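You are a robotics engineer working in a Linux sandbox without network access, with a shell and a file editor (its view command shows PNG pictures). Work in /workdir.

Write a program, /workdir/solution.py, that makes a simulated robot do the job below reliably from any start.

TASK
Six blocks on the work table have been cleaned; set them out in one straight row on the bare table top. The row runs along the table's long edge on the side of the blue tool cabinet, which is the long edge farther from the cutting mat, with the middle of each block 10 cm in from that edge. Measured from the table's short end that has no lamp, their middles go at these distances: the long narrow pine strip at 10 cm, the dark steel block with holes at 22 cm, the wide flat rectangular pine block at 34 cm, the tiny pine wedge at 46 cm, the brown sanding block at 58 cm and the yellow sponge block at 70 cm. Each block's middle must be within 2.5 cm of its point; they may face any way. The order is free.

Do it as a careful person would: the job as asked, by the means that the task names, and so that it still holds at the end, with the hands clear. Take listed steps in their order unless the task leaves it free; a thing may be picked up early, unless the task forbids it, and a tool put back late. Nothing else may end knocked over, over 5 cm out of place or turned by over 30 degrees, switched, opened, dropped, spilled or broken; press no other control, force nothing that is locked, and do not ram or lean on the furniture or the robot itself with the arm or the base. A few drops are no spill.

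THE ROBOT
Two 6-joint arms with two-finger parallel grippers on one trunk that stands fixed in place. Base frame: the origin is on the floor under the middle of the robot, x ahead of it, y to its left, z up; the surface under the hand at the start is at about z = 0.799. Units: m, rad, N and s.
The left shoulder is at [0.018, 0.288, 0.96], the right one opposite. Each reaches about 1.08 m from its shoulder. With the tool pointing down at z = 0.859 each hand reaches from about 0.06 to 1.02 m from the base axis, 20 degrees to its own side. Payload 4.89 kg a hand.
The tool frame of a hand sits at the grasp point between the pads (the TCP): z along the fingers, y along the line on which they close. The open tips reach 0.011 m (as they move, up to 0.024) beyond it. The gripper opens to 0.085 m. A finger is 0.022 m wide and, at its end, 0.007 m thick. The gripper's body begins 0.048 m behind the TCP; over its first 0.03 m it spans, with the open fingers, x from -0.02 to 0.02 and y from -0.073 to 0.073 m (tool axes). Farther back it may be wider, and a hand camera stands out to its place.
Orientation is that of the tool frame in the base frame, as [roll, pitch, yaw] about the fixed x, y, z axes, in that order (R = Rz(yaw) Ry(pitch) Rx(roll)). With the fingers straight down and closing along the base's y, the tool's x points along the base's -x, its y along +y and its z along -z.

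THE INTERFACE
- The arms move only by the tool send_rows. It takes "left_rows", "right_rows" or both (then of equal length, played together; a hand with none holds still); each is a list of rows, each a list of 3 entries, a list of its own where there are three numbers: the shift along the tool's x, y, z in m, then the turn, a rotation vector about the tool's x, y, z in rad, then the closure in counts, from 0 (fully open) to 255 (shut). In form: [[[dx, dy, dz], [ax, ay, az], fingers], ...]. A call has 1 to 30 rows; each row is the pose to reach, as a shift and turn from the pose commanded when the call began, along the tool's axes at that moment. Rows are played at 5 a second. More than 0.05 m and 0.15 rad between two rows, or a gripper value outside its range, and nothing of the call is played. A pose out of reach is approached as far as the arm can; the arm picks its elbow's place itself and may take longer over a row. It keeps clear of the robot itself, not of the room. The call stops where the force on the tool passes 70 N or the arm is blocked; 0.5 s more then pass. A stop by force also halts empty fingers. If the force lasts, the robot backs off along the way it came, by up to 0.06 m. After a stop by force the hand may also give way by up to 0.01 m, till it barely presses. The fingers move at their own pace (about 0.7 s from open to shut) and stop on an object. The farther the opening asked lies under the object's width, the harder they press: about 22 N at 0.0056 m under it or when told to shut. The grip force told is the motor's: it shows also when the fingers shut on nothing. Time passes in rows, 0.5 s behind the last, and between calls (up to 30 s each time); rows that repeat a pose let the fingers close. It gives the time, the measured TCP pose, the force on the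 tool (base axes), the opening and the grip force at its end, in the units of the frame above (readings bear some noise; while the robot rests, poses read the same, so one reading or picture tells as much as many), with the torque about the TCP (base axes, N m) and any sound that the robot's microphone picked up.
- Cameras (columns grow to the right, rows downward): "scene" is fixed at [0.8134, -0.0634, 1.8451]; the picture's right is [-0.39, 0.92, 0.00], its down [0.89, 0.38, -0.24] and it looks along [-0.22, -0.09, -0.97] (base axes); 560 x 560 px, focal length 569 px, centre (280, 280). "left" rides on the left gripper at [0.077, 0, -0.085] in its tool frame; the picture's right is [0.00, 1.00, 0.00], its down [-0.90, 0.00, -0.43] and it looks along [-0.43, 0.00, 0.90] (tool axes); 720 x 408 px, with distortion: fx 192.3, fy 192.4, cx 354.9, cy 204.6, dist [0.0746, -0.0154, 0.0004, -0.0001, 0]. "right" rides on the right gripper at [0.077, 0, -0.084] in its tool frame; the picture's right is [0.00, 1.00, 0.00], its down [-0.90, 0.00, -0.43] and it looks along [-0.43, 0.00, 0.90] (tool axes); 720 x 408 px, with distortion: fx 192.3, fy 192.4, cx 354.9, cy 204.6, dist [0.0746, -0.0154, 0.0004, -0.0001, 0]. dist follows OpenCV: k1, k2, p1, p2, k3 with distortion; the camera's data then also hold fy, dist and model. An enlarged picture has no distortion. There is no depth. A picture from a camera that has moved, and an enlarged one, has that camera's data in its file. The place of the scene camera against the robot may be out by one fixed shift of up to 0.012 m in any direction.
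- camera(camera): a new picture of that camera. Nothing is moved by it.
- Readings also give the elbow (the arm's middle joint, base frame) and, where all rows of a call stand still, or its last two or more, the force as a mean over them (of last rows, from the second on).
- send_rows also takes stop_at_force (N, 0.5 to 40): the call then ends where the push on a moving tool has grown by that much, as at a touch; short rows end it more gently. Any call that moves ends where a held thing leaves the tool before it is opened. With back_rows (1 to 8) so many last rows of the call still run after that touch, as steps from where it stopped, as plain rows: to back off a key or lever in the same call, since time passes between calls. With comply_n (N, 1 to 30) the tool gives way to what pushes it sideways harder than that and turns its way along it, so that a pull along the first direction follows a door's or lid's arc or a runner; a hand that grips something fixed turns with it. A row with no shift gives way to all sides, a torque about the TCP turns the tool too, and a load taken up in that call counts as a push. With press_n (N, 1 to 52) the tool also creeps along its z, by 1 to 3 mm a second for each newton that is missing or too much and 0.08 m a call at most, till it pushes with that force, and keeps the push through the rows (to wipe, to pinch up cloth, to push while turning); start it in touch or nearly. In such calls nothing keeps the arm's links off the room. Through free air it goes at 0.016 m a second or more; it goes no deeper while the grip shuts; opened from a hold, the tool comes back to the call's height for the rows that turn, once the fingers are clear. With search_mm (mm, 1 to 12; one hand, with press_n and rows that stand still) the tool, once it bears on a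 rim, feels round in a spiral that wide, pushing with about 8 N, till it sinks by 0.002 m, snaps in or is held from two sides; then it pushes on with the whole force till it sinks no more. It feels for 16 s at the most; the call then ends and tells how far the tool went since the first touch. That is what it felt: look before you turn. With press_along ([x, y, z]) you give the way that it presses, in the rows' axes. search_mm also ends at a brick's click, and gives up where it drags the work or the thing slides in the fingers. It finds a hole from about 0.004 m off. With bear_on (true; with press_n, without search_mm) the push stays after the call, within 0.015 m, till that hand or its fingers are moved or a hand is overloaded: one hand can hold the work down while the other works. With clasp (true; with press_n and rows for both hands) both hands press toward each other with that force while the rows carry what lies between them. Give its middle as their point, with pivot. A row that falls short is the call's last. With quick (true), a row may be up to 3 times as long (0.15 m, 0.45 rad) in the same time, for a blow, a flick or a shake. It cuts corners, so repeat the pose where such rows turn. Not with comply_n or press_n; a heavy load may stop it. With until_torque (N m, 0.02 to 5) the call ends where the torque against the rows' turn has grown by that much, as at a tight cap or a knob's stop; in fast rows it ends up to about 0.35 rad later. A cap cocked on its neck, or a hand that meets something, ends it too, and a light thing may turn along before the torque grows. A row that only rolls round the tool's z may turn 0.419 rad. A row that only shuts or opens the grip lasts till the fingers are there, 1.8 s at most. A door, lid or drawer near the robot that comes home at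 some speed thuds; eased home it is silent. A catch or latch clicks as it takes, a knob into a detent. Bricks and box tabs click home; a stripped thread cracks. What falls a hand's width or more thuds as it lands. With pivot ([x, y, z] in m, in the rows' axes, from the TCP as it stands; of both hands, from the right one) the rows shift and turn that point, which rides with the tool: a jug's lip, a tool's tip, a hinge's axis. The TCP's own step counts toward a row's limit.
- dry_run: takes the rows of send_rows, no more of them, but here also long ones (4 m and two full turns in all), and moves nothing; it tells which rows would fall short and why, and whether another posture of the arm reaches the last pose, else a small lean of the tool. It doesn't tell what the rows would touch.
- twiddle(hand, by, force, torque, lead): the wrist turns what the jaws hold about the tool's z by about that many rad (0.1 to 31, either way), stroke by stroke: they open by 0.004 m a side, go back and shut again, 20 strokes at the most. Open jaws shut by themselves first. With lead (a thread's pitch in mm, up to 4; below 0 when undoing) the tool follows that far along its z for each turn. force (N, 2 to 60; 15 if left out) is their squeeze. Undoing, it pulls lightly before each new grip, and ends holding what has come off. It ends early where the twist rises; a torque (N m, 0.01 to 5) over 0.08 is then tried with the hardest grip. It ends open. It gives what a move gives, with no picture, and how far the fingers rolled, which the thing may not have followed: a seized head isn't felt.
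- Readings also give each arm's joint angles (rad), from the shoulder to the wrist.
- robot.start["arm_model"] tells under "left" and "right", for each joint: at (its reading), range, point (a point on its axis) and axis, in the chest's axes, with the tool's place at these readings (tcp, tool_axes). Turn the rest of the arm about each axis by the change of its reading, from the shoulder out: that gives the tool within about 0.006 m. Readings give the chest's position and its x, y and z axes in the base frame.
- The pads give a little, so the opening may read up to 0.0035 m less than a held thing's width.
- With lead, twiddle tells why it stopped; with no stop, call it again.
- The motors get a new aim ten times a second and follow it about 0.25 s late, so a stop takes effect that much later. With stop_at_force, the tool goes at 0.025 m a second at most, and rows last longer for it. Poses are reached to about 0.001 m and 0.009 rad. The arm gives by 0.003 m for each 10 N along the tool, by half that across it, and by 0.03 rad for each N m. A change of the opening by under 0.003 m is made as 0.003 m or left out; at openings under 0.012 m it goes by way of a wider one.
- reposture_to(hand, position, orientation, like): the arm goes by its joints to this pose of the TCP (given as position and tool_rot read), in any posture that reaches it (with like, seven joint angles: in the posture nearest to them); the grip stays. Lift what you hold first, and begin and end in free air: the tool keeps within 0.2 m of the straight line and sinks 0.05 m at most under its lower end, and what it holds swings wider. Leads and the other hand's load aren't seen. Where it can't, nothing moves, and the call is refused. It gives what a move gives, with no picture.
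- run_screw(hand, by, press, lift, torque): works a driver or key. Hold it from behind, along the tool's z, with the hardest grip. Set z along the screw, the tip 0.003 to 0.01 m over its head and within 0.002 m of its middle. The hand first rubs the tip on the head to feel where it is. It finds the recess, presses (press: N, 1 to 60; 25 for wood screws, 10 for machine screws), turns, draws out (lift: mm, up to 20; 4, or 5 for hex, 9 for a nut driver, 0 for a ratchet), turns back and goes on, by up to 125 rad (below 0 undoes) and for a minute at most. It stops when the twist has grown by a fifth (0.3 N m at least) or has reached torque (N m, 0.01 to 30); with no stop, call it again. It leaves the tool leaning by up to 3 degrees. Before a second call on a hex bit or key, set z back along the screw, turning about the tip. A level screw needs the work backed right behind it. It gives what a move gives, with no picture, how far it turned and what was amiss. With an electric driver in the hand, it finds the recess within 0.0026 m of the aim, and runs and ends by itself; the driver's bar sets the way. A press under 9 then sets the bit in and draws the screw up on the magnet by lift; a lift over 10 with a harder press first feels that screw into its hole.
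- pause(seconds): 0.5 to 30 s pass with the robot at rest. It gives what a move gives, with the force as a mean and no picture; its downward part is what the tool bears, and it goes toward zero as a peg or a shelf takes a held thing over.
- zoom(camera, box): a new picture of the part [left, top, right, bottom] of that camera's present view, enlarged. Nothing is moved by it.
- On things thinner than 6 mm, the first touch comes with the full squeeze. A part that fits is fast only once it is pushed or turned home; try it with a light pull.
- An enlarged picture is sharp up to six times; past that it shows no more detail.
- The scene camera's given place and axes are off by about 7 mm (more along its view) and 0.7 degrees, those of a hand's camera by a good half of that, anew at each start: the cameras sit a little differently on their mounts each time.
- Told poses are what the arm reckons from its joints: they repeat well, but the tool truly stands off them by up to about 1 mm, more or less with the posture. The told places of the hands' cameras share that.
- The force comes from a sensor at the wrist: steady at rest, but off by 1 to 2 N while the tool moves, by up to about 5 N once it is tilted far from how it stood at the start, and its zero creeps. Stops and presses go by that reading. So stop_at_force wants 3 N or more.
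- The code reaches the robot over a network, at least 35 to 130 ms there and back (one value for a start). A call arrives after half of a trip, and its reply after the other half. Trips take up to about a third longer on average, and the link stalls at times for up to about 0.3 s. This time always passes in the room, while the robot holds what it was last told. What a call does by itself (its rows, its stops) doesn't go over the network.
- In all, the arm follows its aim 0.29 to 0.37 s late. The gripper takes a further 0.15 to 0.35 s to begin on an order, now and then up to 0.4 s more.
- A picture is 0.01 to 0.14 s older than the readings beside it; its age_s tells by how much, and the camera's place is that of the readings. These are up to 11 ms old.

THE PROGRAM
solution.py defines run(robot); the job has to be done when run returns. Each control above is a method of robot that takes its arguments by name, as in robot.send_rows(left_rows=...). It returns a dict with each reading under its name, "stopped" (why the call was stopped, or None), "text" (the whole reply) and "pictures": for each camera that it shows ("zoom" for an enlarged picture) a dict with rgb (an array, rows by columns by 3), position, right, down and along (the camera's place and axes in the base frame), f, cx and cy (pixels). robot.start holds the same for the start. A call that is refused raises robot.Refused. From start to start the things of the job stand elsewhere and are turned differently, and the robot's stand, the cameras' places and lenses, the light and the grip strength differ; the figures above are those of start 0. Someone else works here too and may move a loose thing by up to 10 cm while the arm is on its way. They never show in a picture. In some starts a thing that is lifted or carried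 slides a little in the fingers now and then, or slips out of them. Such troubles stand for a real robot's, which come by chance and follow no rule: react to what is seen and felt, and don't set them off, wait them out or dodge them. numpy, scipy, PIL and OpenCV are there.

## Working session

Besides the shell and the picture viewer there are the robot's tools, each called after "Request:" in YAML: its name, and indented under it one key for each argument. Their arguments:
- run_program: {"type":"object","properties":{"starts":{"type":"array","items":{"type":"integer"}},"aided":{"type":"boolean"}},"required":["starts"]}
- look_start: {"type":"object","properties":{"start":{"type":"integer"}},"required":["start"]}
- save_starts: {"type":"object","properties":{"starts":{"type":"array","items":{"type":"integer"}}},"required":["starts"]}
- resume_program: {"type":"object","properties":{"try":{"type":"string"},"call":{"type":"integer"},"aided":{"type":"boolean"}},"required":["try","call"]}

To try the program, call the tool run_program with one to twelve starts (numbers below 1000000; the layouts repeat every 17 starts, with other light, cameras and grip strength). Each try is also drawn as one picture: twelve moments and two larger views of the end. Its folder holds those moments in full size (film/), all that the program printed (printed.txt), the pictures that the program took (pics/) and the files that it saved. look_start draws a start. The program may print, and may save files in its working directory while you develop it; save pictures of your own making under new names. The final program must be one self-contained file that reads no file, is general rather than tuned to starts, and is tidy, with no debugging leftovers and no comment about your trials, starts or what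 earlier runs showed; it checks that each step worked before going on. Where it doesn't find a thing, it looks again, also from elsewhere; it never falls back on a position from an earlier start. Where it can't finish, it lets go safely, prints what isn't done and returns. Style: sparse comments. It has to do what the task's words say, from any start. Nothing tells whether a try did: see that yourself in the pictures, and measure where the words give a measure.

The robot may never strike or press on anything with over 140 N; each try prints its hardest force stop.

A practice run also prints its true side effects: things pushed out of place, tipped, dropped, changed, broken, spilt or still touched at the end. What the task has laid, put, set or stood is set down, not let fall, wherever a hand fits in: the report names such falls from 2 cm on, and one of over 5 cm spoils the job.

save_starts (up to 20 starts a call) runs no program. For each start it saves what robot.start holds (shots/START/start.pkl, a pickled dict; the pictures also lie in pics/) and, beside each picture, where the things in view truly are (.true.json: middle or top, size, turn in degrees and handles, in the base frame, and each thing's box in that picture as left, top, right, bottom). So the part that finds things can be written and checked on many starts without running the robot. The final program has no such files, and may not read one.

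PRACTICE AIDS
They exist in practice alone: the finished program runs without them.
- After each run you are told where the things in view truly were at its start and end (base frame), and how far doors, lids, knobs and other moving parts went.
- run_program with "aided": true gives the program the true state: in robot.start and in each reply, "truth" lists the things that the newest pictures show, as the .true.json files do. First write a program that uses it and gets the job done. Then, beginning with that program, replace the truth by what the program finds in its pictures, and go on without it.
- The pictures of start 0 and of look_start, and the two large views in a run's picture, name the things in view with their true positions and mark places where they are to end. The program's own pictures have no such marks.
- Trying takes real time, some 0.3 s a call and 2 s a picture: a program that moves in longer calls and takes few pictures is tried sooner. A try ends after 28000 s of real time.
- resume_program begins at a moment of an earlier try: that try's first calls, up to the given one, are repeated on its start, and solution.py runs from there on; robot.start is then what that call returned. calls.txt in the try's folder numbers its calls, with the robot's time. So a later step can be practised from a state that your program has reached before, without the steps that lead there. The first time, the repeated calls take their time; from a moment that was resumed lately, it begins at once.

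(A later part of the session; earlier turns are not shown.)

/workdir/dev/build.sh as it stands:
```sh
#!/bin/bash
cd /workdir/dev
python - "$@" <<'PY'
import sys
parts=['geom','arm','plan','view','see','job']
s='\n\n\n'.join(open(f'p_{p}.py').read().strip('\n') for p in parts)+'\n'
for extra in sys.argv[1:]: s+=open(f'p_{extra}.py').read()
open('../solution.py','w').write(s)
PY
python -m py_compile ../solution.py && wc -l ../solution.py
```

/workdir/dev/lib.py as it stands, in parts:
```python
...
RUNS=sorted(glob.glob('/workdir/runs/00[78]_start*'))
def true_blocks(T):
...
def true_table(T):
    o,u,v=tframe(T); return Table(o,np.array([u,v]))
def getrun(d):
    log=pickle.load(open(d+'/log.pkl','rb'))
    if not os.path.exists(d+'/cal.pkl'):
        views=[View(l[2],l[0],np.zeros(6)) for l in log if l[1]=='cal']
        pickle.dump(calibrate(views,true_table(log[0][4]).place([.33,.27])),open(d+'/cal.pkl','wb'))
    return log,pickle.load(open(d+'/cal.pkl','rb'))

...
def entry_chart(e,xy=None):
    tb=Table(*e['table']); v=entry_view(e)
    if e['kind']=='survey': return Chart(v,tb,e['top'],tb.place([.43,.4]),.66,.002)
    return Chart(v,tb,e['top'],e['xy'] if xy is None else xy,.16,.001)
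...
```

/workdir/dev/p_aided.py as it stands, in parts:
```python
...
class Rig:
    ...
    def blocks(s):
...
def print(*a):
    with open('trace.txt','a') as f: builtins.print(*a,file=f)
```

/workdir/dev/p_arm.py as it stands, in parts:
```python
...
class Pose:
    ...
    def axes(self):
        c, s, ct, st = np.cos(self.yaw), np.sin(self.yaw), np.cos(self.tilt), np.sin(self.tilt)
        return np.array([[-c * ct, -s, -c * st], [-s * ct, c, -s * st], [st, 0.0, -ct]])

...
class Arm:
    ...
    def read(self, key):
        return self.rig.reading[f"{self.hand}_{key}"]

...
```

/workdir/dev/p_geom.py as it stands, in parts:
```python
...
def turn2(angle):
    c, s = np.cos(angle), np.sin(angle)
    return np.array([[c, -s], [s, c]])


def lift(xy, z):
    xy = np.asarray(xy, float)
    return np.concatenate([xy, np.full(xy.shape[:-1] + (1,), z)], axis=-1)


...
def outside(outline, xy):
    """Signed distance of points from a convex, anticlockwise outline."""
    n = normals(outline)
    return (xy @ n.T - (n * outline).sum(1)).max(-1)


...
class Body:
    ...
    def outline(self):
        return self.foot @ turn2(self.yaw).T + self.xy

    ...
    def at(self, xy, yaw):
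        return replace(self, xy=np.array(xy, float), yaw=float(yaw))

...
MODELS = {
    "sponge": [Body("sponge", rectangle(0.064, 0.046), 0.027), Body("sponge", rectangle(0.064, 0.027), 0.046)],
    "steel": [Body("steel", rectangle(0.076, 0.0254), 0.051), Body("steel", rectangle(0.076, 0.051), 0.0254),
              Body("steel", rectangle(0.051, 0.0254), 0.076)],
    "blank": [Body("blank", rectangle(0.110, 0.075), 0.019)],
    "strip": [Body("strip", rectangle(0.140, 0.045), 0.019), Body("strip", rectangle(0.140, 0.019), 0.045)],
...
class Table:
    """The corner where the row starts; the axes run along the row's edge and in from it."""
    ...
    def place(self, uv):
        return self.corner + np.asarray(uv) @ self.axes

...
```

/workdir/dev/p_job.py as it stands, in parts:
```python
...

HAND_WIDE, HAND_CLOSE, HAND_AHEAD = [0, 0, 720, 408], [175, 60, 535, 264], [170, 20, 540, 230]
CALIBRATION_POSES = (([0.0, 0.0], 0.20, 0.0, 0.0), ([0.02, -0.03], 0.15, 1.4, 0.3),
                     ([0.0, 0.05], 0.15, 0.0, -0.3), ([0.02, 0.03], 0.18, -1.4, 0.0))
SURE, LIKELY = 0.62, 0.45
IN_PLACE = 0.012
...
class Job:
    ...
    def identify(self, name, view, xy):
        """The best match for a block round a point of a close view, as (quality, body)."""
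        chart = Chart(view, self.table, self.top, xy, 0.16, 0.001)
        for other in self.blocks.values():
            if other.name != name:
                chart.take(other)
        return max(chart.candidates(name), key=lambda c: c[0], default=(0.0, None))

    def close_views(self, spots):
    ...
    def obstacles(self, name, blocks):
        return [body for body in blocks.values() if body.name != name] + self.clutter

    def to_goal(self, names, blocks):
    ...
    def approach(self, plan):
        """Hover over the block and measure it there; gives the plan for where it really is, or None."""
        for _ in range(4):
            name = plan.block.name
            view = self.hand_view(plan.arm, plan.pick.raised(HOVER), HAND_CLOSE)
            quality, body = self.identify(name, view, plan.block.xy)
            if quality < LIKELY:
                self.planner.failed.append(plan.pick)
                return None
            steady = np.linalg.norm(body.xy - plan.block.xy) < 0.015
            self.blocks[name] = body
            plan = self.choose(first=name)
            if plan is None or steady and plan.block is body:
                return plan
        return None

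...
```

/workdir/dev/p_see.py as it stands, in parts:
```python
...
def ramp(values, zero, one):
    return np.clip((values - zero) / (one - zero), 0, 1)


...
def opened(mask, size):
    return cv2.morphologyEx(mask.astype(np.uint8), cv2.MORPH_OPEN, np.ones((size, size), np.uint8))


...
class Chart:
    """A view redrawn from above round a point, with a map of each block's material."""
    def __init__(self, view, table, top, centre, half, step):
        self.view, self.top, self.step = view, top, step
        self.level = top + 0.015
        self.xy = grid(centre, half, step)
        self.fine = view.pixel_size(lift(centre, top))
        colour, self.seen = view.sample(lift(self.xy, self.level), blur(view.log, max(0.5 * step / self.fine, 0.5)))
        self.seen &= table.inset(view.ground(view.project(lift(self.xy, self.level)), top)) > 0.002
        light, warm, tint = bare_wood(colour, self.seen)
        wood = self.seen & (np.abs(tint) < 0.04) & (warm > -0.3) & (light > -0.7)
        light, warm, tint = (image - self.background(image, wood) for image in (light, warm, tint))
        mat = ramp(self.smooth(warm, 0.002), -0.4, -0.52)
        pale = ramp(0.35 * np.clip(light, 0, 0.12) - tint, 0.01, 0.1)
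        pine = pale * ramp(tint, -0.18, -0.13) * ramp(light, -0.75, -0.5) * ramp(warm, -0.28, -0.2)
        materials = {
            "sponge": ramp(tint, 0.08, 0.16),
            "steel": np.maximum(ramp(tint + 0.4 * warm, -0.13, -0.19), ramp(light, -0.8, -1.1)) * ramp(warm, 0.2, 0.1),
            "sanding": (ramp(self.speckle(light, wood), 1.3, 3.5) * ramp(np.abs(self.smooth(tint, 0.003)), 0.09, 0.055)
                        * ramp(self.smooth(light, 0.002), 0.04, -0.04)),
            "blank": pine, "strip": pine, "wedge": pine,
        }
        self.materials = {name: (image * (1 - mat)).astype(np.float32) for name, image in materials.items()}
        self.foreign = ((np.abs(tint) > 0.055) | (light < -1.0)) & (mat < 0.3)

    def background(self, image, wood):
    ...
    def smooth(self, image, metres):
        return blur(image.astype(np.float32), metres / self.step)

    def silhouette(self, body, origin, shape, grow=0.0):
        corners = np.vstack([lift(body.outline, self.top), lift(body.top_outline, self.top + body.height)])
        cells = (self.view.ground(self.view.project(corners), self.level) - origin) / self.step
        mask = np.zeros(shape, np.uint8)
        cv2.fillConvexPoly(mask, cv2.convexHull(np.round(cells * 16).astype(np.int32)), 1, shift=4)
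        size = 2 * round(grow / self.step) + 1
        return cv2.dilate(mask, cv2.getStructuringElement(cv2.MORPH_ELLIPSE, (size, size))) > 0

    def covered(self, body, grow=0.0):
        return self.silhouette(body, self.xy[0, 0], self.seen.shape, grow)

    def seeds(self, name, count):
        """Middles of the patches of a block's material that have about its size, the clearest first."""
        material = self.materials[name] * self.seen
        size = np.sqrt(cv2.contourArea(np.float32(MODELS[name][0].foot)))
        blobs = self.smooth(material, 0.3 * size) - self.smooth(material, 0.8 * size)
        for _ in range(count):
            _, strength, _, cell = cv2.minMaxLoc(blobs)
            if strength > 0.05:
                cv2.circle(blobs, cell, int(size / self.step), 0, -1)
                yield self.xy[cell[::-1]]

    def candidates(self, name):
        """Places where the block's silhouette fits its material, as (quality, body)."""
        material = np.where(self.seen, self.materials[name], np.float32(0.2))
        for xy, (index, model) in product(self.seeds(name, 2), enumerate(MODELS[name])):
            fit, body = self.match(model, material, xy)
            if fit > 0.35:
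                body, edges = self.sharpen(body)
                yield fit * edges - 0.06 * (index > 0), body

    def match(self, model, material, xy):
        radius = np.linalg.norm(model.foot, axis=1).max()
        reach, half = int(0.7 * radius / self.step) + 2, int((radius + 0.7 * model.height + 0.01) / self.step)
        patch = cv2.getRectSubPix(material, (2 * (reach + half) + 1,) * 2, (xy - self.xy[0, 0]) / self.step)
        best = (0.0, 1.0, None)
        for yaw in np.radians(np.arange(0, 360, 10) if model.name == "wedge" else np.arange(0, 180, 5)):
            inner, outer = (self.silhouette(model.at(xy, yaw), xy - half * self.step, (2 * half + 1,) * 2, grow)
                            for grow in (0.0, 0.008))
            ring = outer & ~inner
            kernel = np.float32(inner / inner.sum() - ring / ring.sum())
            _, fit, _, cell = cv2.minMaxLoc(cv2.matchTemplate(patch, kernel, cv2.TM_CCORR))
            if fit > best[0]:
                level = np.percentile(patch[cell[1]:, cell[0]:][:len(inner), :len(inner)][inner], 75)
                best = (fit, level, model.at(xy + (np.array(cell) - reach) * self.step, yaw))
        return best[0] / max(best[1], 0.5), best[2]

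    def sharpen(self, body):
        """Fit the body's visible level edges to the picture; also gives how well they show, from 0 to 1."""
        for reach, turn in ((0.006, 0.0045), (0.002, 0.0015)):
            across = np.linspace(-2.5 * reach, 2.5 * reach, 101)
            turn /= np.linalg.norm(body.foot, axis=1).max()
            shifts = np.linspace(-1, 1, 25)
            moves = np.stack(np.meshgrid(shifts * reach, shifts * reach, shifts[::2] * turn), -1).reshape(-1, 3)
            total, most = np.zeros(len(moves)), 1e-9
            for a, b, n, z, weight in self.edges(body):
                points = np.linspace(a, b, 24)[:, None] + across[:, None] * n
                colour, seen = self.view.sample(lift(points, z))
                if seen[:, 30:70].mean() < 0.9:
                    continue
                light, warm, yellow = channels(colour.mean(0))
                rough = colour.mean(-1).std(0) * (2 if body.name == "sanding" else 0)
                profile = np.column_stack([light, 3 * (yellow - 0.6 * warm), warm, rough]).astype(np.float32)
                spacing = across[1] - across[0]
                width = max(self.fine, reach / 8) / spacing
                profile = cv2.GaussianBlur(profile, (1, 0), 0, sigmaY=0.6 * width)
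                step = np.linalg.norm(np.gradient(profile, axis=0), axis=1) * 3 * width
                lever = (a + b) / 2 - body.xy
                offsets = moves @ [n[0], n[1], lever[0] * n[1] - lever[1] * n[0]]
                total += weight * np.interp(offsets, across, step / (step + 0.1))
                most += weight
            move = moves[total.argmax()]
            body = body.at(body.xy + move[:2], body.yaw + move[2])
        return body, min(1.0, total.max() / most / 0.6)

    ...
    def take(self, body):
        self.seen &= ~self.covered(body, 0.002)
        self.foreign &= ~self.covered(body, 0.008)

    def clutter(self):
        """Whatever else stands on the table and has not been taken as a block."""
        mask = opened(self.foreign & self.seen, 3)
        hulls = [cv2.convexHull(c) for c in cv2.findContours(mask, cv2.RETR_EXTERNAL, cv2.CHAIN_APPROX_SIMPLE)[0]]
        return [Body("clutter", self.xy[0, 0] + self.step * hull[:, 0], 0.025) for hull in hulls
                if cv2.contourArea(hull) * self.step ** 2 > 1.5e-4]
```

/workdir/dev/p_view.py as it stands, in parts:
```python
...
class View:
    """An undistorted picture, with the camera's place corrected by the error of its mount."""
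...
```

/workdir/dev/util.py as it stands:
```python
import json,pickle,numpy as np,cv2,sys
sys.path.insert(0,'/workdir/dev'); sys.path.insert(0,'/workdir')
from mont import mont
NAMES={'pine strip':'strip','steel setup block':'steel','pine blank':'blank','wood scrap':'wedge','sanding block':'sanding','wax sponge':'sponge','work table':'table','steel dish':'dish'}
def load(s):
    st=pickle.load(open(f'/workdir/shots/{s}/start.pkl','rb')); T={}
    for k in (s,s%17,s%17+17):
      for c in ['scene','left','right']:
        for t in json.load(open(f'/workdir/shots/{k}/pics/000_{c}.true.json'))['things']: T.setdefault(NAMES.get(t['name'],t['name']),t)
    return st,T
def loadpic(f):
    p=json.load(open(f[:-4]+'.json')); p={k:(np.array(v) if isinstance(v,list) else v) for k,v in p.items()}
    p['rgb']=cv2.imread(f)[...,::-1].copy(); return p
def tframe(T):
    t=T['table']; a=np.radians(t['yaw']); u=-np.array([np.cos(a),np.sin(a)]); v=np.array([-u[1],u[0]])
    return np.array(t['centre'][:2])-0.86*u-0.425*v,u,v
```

View /workdir/dev/a.png

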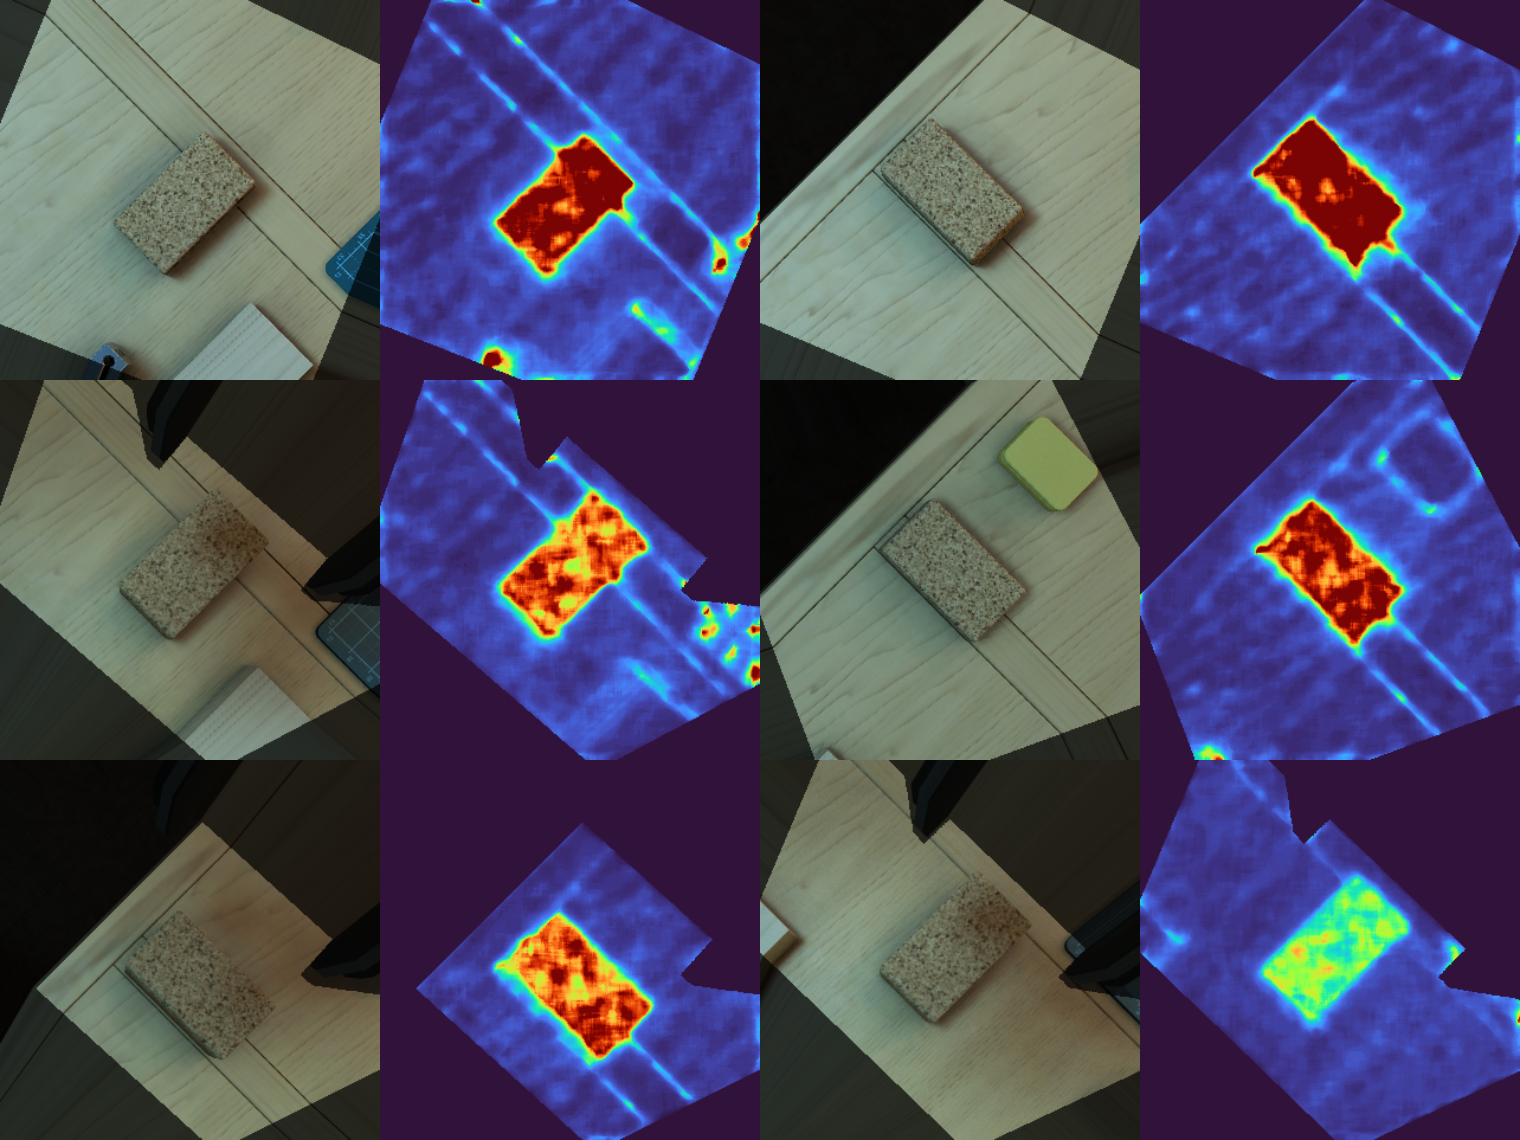

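```bash
cd /workdir; python - <<'EOF'
p='dev/p_see.py'; s=open(p).read()
old=s[s.index("        materials = {\n"):s.index("        self.materials = {name")]
new='''        brown = ramp(np.abs(self.smooth(tint, 0.003)), 0.09, 0.055) * ramp(self.smooth(light, 0.002), 0.06, -0.02)
        speckle = self.speckle(light, wood) * brown * (1 - mat) * self.seen
        materials = {
            "sponge": ramp(tint, 0.08, 0.16),
            "steel": np.maximum(ramp(tint + 0.4 * warm, -0.13, -0.19), ramp(light, -0.8, -1.1)) * ramp(warm, 0.2, 0.1),
            "sanding": ramp(speckle / max(self.smooth(speckle, 0.012).max(), 4.5), 0.28, 0.65),
            "blank": pine, "strip": pine, "wedge": pine,
        }
'''
s=s.replace(old,new)
s=s.replace("(image * (1 - mat)).astype(np.float32)","np.float32(image * (1 - mat) * self.seen)")
s=s.replace("material = self.materials[name] * self.seen\n","material = self.materials[name]\n")
s=s.replace('''        material = np.where(self.seen, self.materials[name], np.float32(0.2))
''','')
s=s.replace("self.match(model, material, xy)","self.match(model, xy)")
old=s[s.index("    def match(self"):s.index("    def sharpen(self")]
new='''    def match(self, model, xy):
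        """Lay the model where it covers most of its material and has least of it around. The unseen counts against."""
        radius = np.linalg.norm(model.foot, axis=1).max()
        reach, half = int(0.7 * radius / self.step) + 2, int((radius + 0.7 * model.height + 0.01) / self.step)
        material, unseen = (cv2.getRectSubPix(image, (2 * (reach + half) + 1,) * 2, (xy - self.xy[0, 0]) / self.step)
                            for image in (self.materials[model.name], np.float32(~self.seen)))
        window = xy - half * self.step, (2 * half + 1,) * 2
        best = (0.0, 1.0, None)
        for yaw in np.radians(np.arange(0, 360, 10) if model.name == "wedge" else np.arange(0, 180, 5)):
            body = model.at(xy, yaw)
            inner, ring = self.silhouette(body, *window), self.silhouette(body, *window, 0.008)
            ring = np.float32(ring & ~inner) / np.sum(ring & ~inner, dtype=np.float32)
            face = self.silhouette(body, *window, sides=False)
            weights = np.float32(inner + 2.0 * face) / np.sum(inner + 2.0 * face, dtype=np.float32)
            fits = cv2.matchTemplate(material, weights - ring, cv2.TM_CCORR) - cv2.matchTemplate(unseen, ring, cv2.TM_CCORR)
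            _, fit, _, cell = cv2.minMaxLoc(fits)
            if fit > best[0]:
                level = np.percentile(material[cell[1]:, cell[0]:][:len(inner), :len(inner)][inner], 75)
                best = (fit, level, model.at(xy + (np.array(cell) - reach) * self.step, yaw))
        return best[0] / max(best[1], 0.5), best[2]

'''
s=s.replace(old,new)
s=s.replace('''    def silhouette(self, body, origin, shape, grow=0.0):
        corners = np.vstack([lift(body.outline, self.top), lift(body.top_outline, self.top + body.height)])
''','''    def silhouette(self, body, origin, shape, grow=0.0, sides=True):
        corners = lift(body.top_outline, self.top + body.height)
        if sides or body.crest is not None:
            corners = np.vstack([corners, lift(body.outline, self.top)])
''')
s=s.replace('''        self.seen &= ~self.covered(body, 0.002)
''','''        for material in self.materials.values():
            material[self.covered(body, 0.002)] = 0
''')
open(p,'w').write(s)
p='dev/p_job.py'; s=open(p).read()
s=s.replace("[175, 60, 535, 264]","[155, 70, 555, 297]"); open(p,'w').write(s)
EOF
cat > dev/t10.py <<'EOF'
import sys; sys.path.insert(0,'dev')
from lib import *
from multiprocessing import Pool
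cv2.setNumThreads(1)
def job(d):
    L=pickle.load(open(d+'/log.pkl','rb')); out=[]; done=set()
    for k,e in enumerate(L):
        if e['kind']!='identify' or NAMESEL and e['name'] not in NAMESEL: continue
        key=(e['name'],e['cam'],tuple(np.round(e['xy']/0.03).astype(int)))
        if key in done: continue
        done.add(key); n=e['name']; ch=entry_chart(e)
        for o,i,xy,yaw in e['others']:
            if o!=n: ch.take(MODELS[o][i].at(xy,yaw))
        c=sorted(ch.candidates(n),key=lambda c:-c[0]); B=true_blocks(e['truth']).get(n)
        if B is None: continue
        tb=Table(*e['table']); uv=lambda p:np.round((p-tb.corner)@tb.axes.T,2).tolist()
        good=[x for x in c if np.linalg.norm(x[1].xy-B.xy)<.012 and x[1].foot is B.foot]
        oth=[x for x in c if not any(x is g for g in good)]
        far=max([(x[0],uv(x[1].xy)) for x in oth if np.linalg.norm(x[1].xy-B.xy)>.03],default=(0,0)); alt=max([x[0] for x in oth if np.linalg.norm(x[1].xy-B.xy)<=.03],default=0)
        near=np.linalg.norm(e['xy']-B.xy)<.035; tag=d.split('/')[-1]+':%d'%k
        if good:
            q,b=good[0]; per=2*np.pi if n=='wedge' else np.pi; er=(b.xy-B.xy)@turn2(B.yaw)*1000
            out.append((n,e['cam']=='scene',near,q,alt,far[0],abs(er[0]),abs(er[1]),abs(np.degrees((b.yaw-B.yaw+per/2)%per-per/2)),tag,far[1]))
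        else: out.append((n,e['cam']=='scene',near,0,alt,far[0],0,0,0,tag,far[1]))
    return out
NAMESEL=[a for a in sys.argv[2:]]
if __name__=='__main__':
    R=sum(Pool(2).map(job,[d for g in sys.argv[1].split(',') for d in sorted(glob.glob('/workdir/runs/'+g))],1),[]); pickle.dump(R,open('dev/R.pkl','wb'))
    p=lambda x,q:np.percentile(x,q).round(2).tolist()
    for sc in (True,False):
        for n in MODELS:
            al=[x for x in R if x[0]==n and x[1]==sc]; r=[x for x in al if x[2]]
            if not r: continue
            a=np.array([x[3:9] for x in r]); w=max(al,key=lambda x:x[5])
            print('scene' if sc else 'hand',n,len(r),'q',p(a[:,0],[0,10,50]),min(r,key=lambda x:x[3])[9],'q-alt',p(a[:,0]-a[:,1],[0,50]),min(r,key=lambda x:x[3]-x[4])[9],'far %.2f'%w[5],w[9],w[10],'ex',p(a[:,3],[50,100]),'ey',p(a[:,4],[50,100]),'yaw',p(a[:,5],[50,100]))
EOF
time OMP_NUM_THREADS=1 python dev/t10.py '009*'
```

```text
scene sponge 5 q [0.8, 0.8, 0.83] 009_start3:39 q-alt [0.28, 0.3] 009_start3:39 far 0.00 009_start0:1 0 ex [4.9, 5.0] ey [0.91, 3.05] yaw [0.37, 2.88]
scene steel 2 q [0.77, 0.77, 0.8] 009_start0:88 q-alt [0.17, 0.21] 009_start0:2 far 0.53 009_start3:2 [0.81, 0.36] ex [0.53, 0.97] ey [0.74, 0.95] yaw [0.36, 0.36]
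scene blank 4 q [0.72, 0.76, 0.86] 009_start0:56 q-alt [0.72, 0.86] 009_start0:56 far 0.00 009_start0:3 0 ex [1.07, 1.85] ey [0.7, 1.93] yaw [0.0, 0.22]
scene strip 4 q [0.77, 0.78, 0.8] 009_start3:18 q-alt [0.28, 0.32] 009_start0:16 far 0.00 009_start0:4 0 ex [0.99, 1.79] ey [1.12, 1.57] yaw [0.19, 0.19]
scene sanding 6 q [0.87, 0.87, 0.88] 009_start0:30 q-alt [0.35, 0.36] 009_start3:7 far 0.38 009_start3:8 [0.53, 0.54] ex [1.0, 2.15] ey [1.46, 2.1] yaw [0.34, 0.45]
scene wedge 6 q [0.57, 0.58, 0.74] 009_start0:63 q-alt [0.12, 0.19] 009_start0:47 far 0.48 009_start0:48 [0.44, 0.54] ex [1.71, 7.28] ey [0.38, 3.93] yaw [1.41, 135.69]
hand sponge 2 q [0.79, 0.79, 0.8] 009_start3:25 q-alt [0.22, 0.24] 009_start3:25 far 0.00 009_start0:69 0 ex [3.49, 4.36] ey [1.83, 2.25] yaw [0.9, 1.46]
hand steel 1 q [0.89, 0.89, 0.89] 009_start0:85 q-alt [0.17, 0.17] 009_start0:85 far 0.43 009_start3:73 [0.83, 0.38] ex [0.26, 0.26] ey [1.07, 1.07] yaw [0.0, 0.0]
hand blank 2 q [0.78, 0.79, 0.84] 009_start3:61 q-alt [0.78, 0.84] 009_start3:61 far 0.00 009_start0:52 0 ex [0.96, 1.07] ey [0.73, 0.98] yaw [0.0, 0.0]
hand strip 2 q [0.8, 0.8, 0.8] 009_start3:13 q-alt [0.53, 0.66] 009_start0:11 far 0.00 009_start0:11 0 ex [0.78, 1.19] ey [0.55, 0.63] yaw [0.0, 0.0]
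hand sanding 3 q [0.87, 0.87, 0.87] 009_start0:68 q-alt [0.34, 0.87] 009_start0:68 far 0.38 009_start3:37 [0.45, 0.31] ex [3.77, 4.25] ey [1.1, 1.79] yaw [0.45, 0.91]
hand wedge 2 q [0.73, 0.73, 0.74] 009_start0:36 q-alt [0.19, 0.21] 009_start3:49 far 0.22 009_start3:49 [0.26, 0.42] ex [0.22, 0.26] ey [1.05, 1.99] yaw [0.74, 1.13]
real	0m26.695s
user	0m50.452s
sys	0m0.391s
```

```bash
cd /workdir; cat > dev/t11.py <<'EOF'
import sys; sys.path.insert(0,'dev')
from lib import *
from multiprocessing import Pool
cv2.setNumThreads(1)
def job(d):
    log,(M,top)=getrun(d); out=[]
    sv=[l for l in log if l[1]=='survey']
    for cam,tag,pic,rd,T in (sv[0],sv[3],sv[-1]):
        v=View(pic,cam,M[cam]); tb=true_table(T); B=true_blocks(T)
        ch=Chart(v,tb,top,tb.place([.43,.4]),.66,.002); ranks=[]
        for n in MODELS:
            s=list(ch.seeds(n,8)); dd=[np.linalg.norm(x-B[n].xy) for x in s]
            ranks.append(next((i for i,x in enumerate(dd) if x<.06),-1)); ch.take(B[n])
        cl=ch.clutter()
        out.append((d[-7:],ranks,[(np.round((c.outline.mean(0)-tb.corner)@tb.axes.T,2).tolist(),round(cv2.contourArea(np.float32(c.outline))*1e4)) for c in cl]))
    return out
if __name__=='__main__':
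    for r in sum(Pool(2).map(job,RUNS),[]): print(r[0],r[1],' '.join('%.2f,%.2f:%d'%(*c[0],c[1]) for c in r[2]))
EOF
python - <<'EOF'
p='/workdir/dev/p_see.py'; s=open(p).read()
s=s.replace("        self.foreign = ((np.abs(tint) > 0.055) | (light < -1.0)) & (mat < 0.3)\n","")
s=s.replace("        self.foreign &= ~self.covered(body, 0.008)\n","")
s=s.replace("material[self.covered(body, 0.002)] = 0","material[covered] = 0").replace("        for material in self.materials.values():\n","        covered = self.silhouette(body, self.xy[0, 0], self.seen.shape, 0.003)\n        for material in self.materials.values():\n")
s=s.replace('''    def covered(self, body, grow=0.0):
        return self.silhouette(body, self.xy[0, 0], self.seen.shape, grow)

''','')
s=s.replace("mask = opened(self.foreign & self.seen, 3)","mask = opened(np.max([self.materials[name] for name in (\"steel\", \"sponge\", \"blank\")], axis=0) > 0.6, 5)")
s=s.replace("> 1.5e-4]","> 5e-4]")
open(p,'w').write(s)
EOF
time OMP_NUM_THREADS=1 python dev/t11.py
```

```text
_start0 [0, 1, 0, 0, 0, 0] 0.48,0.55:81 0.84,0.36:66 0.96,0.36:10
_start0 [0, 1, 0, 0, 0, 1] 0.49,0.55:82 0.83,0.36:67 0.96,0.36:12
_start0 [0, 1, 1, 0, 0, 3] 0.49,0.55:82 0.83,0.36:67 0.96,0.36:14
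_start2 [0, 0, 0, 2, 0, 0] 0.48,0.55:83 0.56,0.77:27 0.83,0.36:65 0.97,0.16:8 1.01,0.16:23 0.99,0.32:79 1.03,0.46:5 0.86,0.63:482
_start2 [0, 0, 0, 1, 0, 1] 0.48,0.55:82 0.56,0.77:27 0.83,0.36:65 0.97,0.17:9 0.86,0.62:471 1.01,0.16:22 1.00,0.31:78 1.03,0.46:5
_start2 [0, 1, 0, 2, 0, 2] 0.48,0.55:82 0.56,0.77:28 0.83,0.36:66 0.97,0.17:9 0.87,0.63:474 1.01,0.17:22 1.03,0.46:5 1.00,0.31:78
_start4 [0, 0, 0, 0, 0, 0] 0.49,0.54:74
_start4 [0, 0, 0, 0, 0, 0] 0.48,0.53:73
_start4 [0, 0, 1, 0, 0, 1] 0.49,0.54:74
_start6 [0, 0, 0, 0, 0, 0] 0.49,0.55:82
_start6 [0, 0, 0, 0, 0, 1] 0.49,0.55:83
_start6 [0, 0, 1, 0, 0, 1] 0.48,0.55:86
_start7 [0, 1, 1, 1, 0, 0] 0.58,0.78:27 0.49,0.55:80 0.71,0.62:62 0.81,0.36:41
_start7 [0, 1, 1, 1, 0, 1] 0.57,0.78:27 0.49,0.55:81 0.71,0.60:60 0.82,0.36:41
_start7 [0, 1, 1, 1, 0, 1] 0.57,0.78:27 0.49,0.55:81 0.71,0.61:63 0.82,0.36:42
_start9 [0, 0, 0, 1, 0, 0] 0.48,0.54:84 0.76,0.59:115 0.82,0.36:48
_start9 [0, 1, 0, 1, 0, 0] 0.49,0.55:84 0.76,0.59:115 0.83,0.36:49
_start9 [0, 1, 0, 1, 0, 0] 0.48,0.55:85 0.78,0.59:110 0.82,0.36:49
_start1 [0, 0, 1, 1, 0, 0] 0.54,0.76:7 0.59,0.79:15 0.49,0.55:84 0.73,0.61:111 0.80,0.36:12
_start1 [0, 0, 1, 1, 0, 0] 0.54,0.76:7 0.59,0.79:16 0.49,0.55:84 0.73,0.62:111 0.80,0.36:12
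_start1 [0, 0, 2, 1, 0, 0] 0.54,0.76:8 0.59,0.79:16 0.48,0.55:85 0.72,0.61:111 0.80,0.36:12
start10 [0, 0, 0, 0, 0, 0] 0.49,0.54:84 0.73,0.58:50 0.84,0.36:67
start10 [0, 0, 0, 0, 0, 0] 0.49,0.55:84 0.72,0.58:50 0.84,0.36:67
start10 [0, 0, 0, 0, 0, 0] 0.49,0.54:83 0.72,0.58:49 0.84,0.36:67
start11 [0, 0, 0, 1, 0, 2] 0.57,0.78:30 0.48,0.54:84 0.86,0.76:19 0.79,0.55:10 0.87,0.56:6 0.85,0.49:7 0.84,0.62:601 0.94,0.52:12 0.97,0.49:7 0.84,0.36:81 1.04,0.39:447
start11 [0, 1, 0, 1, 0, 1] 0.56,0.77:30 0.48,0.54:83 0.76,0.70:25 0.86,0.76:16 0.86,0.49:13 0.85,0.61:575 0.83,0.36:81 1.03,0.42:500
start11 [0, 1, 0, 2, 0, 1] 0.57,0.77:31 0.49,0.54:85 0.86,0.76:16 0.86,0.49:9 0.85,0.62:628 0.83,0.36:80 1.03,0.43:535
start12 [0, 0, 0, 0, 0, 0] 0.48,0.55:80 0.80,0.34:6
start12 [0, 0, 0, 0, 0, 0] 0.48,0.54:82 0.80,0.34:6
start12 [0, 0, 1, 0, 0, 1] 0.48,0.54:81 0.80,0.34:6
start13 [0, 0, 0, 0, 0, 0] 0.56,0.77:26 0.49,0.55:83 0.70,0.59:40 0.83,0.36:52
start13 [0, 1, 0, 0, 0, 0] 0.56,0.77:27 0.49,0.55:83 0.70,0.59:40 0.83,0.36:52
start13 [0, 1, 0, 0, 0, 0] 0.56,0.77:27 0.48,0.55:83 0.69,0.60:40 0.82,0.36:51
start14 [0, 1, 0, 0, 0, 0] 0.48,0.53:56
start14 [0, 0, 0, 0, 0, 0] 0.48,0.53:56
start14 [0, 0, 0, 0, 0, 0] 0.47,0.53:57
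start15 [0, 0, 0, 0, 0, 0] 0.57,0.77:31 0.49,0.55:81 0.84,0.81:32 0.83,0.60:433 0.84,0.36:75
start15 [0, 0, 0, 0, 0, 0] 0.57,0.77:32 0.49,0.55:83 0.84,0.81:34 0.81,0.60:427 0.84,0.37:75
start15 [0, 0, 0, 0, 0, 0] 0.57,0.77:31 0.48,0.55:81 0.84,0.81:33 0.81,0.62:418 0.84,0.36:75
start16 [0, 0, 0, 0, 0, 0] 0.57,0.77:30 0.49,0.55:83 0.83,0.80:30 0.77,0.61:298 0.84,0.36:76
start16 [0, 0, 0, 1, 0, 0] 0.56,0.77:31 0.49,0.55:81 0.83,0.80:29 0.77,0.62:305 0.84,0.37:75
start16 [0, 1, 0, 1, 0, 0] 0.57,0.77:30 0.49,0.55:83 0.83,0.80:28 0.77,0.61:303 0.84,0.36:76
start19 [0, 0, 0, 0, 0, 0] 0.49,0.55:85 0.84,0.36:68 0.97,0.33:14
start19 [0, 0, 0, 0, 0, 0] 0.48,0.55:84 0.84,0.36:68 0.97,0.33:15
start19 [0, 0, 0, 0, 0, 0] 0.48,0.55:85 0.84,0.36:68 0.97,0.33:14
_start3 [0, 1, 1, 1, 0, 0] 0.57,0.77:31 0.48,0.55:84 0.72,0.61:134 0.81,0.36:37
_start3 [0, 1, 1, 1, 0, 0] 0.57,0.78:30 0.48,0.55:84 0.73,0.61:132 0.81,0.36:37
_start3 [0, 1, 1, 1, 0, 0] 0.56,0.77:30 0.48,0.55:83 0.73,0.61:129 0.81,0.37:37
_start5 [0, 0, 0, 0, 0, 0] 0.49,0.55:82
_start5 [0, 1, 1, 0, 0, 1] 0.49,0.55:82
_start5 [0, 0, 1, 0, 0, 0] 0.49,0.55:81
_start8 [0, 0, 0, 0, 0, 0] 0.57,0.77:29 0.48,0.54:87 0.84,0.80:33 0.79,0.62:472 0.84,0.36:74 0.95,0.34:7 0.95,0.29:6
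_start8 [0, 0, 0, 1, 0, 0] 0.57,0.77:29 0.49,0.54:84 0.84,0.80:33 0.81,0.61:455 0.96,0.54:9 0.84,0.36:74 0.95,0.34:6
_start8 [0, 0, 0, 1, 0, 0] 0.57,0.77:29 0.49,0.54:82 0.84,0.80:33 0.81,0.61:472 0.84,0.37:74
real	0m13.890s
user	0m24.467s
sys	0m2.255s
```

```bash
cd /workdir; python - <<'EOF'
p='dev/p_job.py'; s=open(p).read()
s=s.replace("SURE, LIKELY = 0.62, 0.45","SURE, LIKELY = 0.68, 0.5")
s=s.replace('''        return max(chart.candidates(name), key=lambda c: c[0], default=(0.0, None))
''','''        doubted = [body.xy for body in self.mistaken if body.name == name and view.camera == "scene"]
        found = [(quality - 0.2 * any(np.linalg.norm(body.xy - xy) < 0.02 for xy in doubted), body)
                 for quality, body in chart.candidates(name)]
        return max(found, key=lambda c: c[0], default=(0.0, None))
''')
s=s.replace('''                self.planner.failed.append(plan.pick)
                return None
''','''                self.planner.failed.append(plan.pick)
                self.mistaken.append(plan.block)
                return None
''')
s=s.replace('''        return [body for body in blocks.values() if body.name != name] + self.clutter
''','''        return ([body for body in blocks.values() if body.name != name]
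                + [body for body in self.clutter if outside(body.outline, blocks[name].xy) > 0])
''')
open(p,'w').write(s)
EOF
dev/build.sh log
```

```text
974 ../solution.py
```

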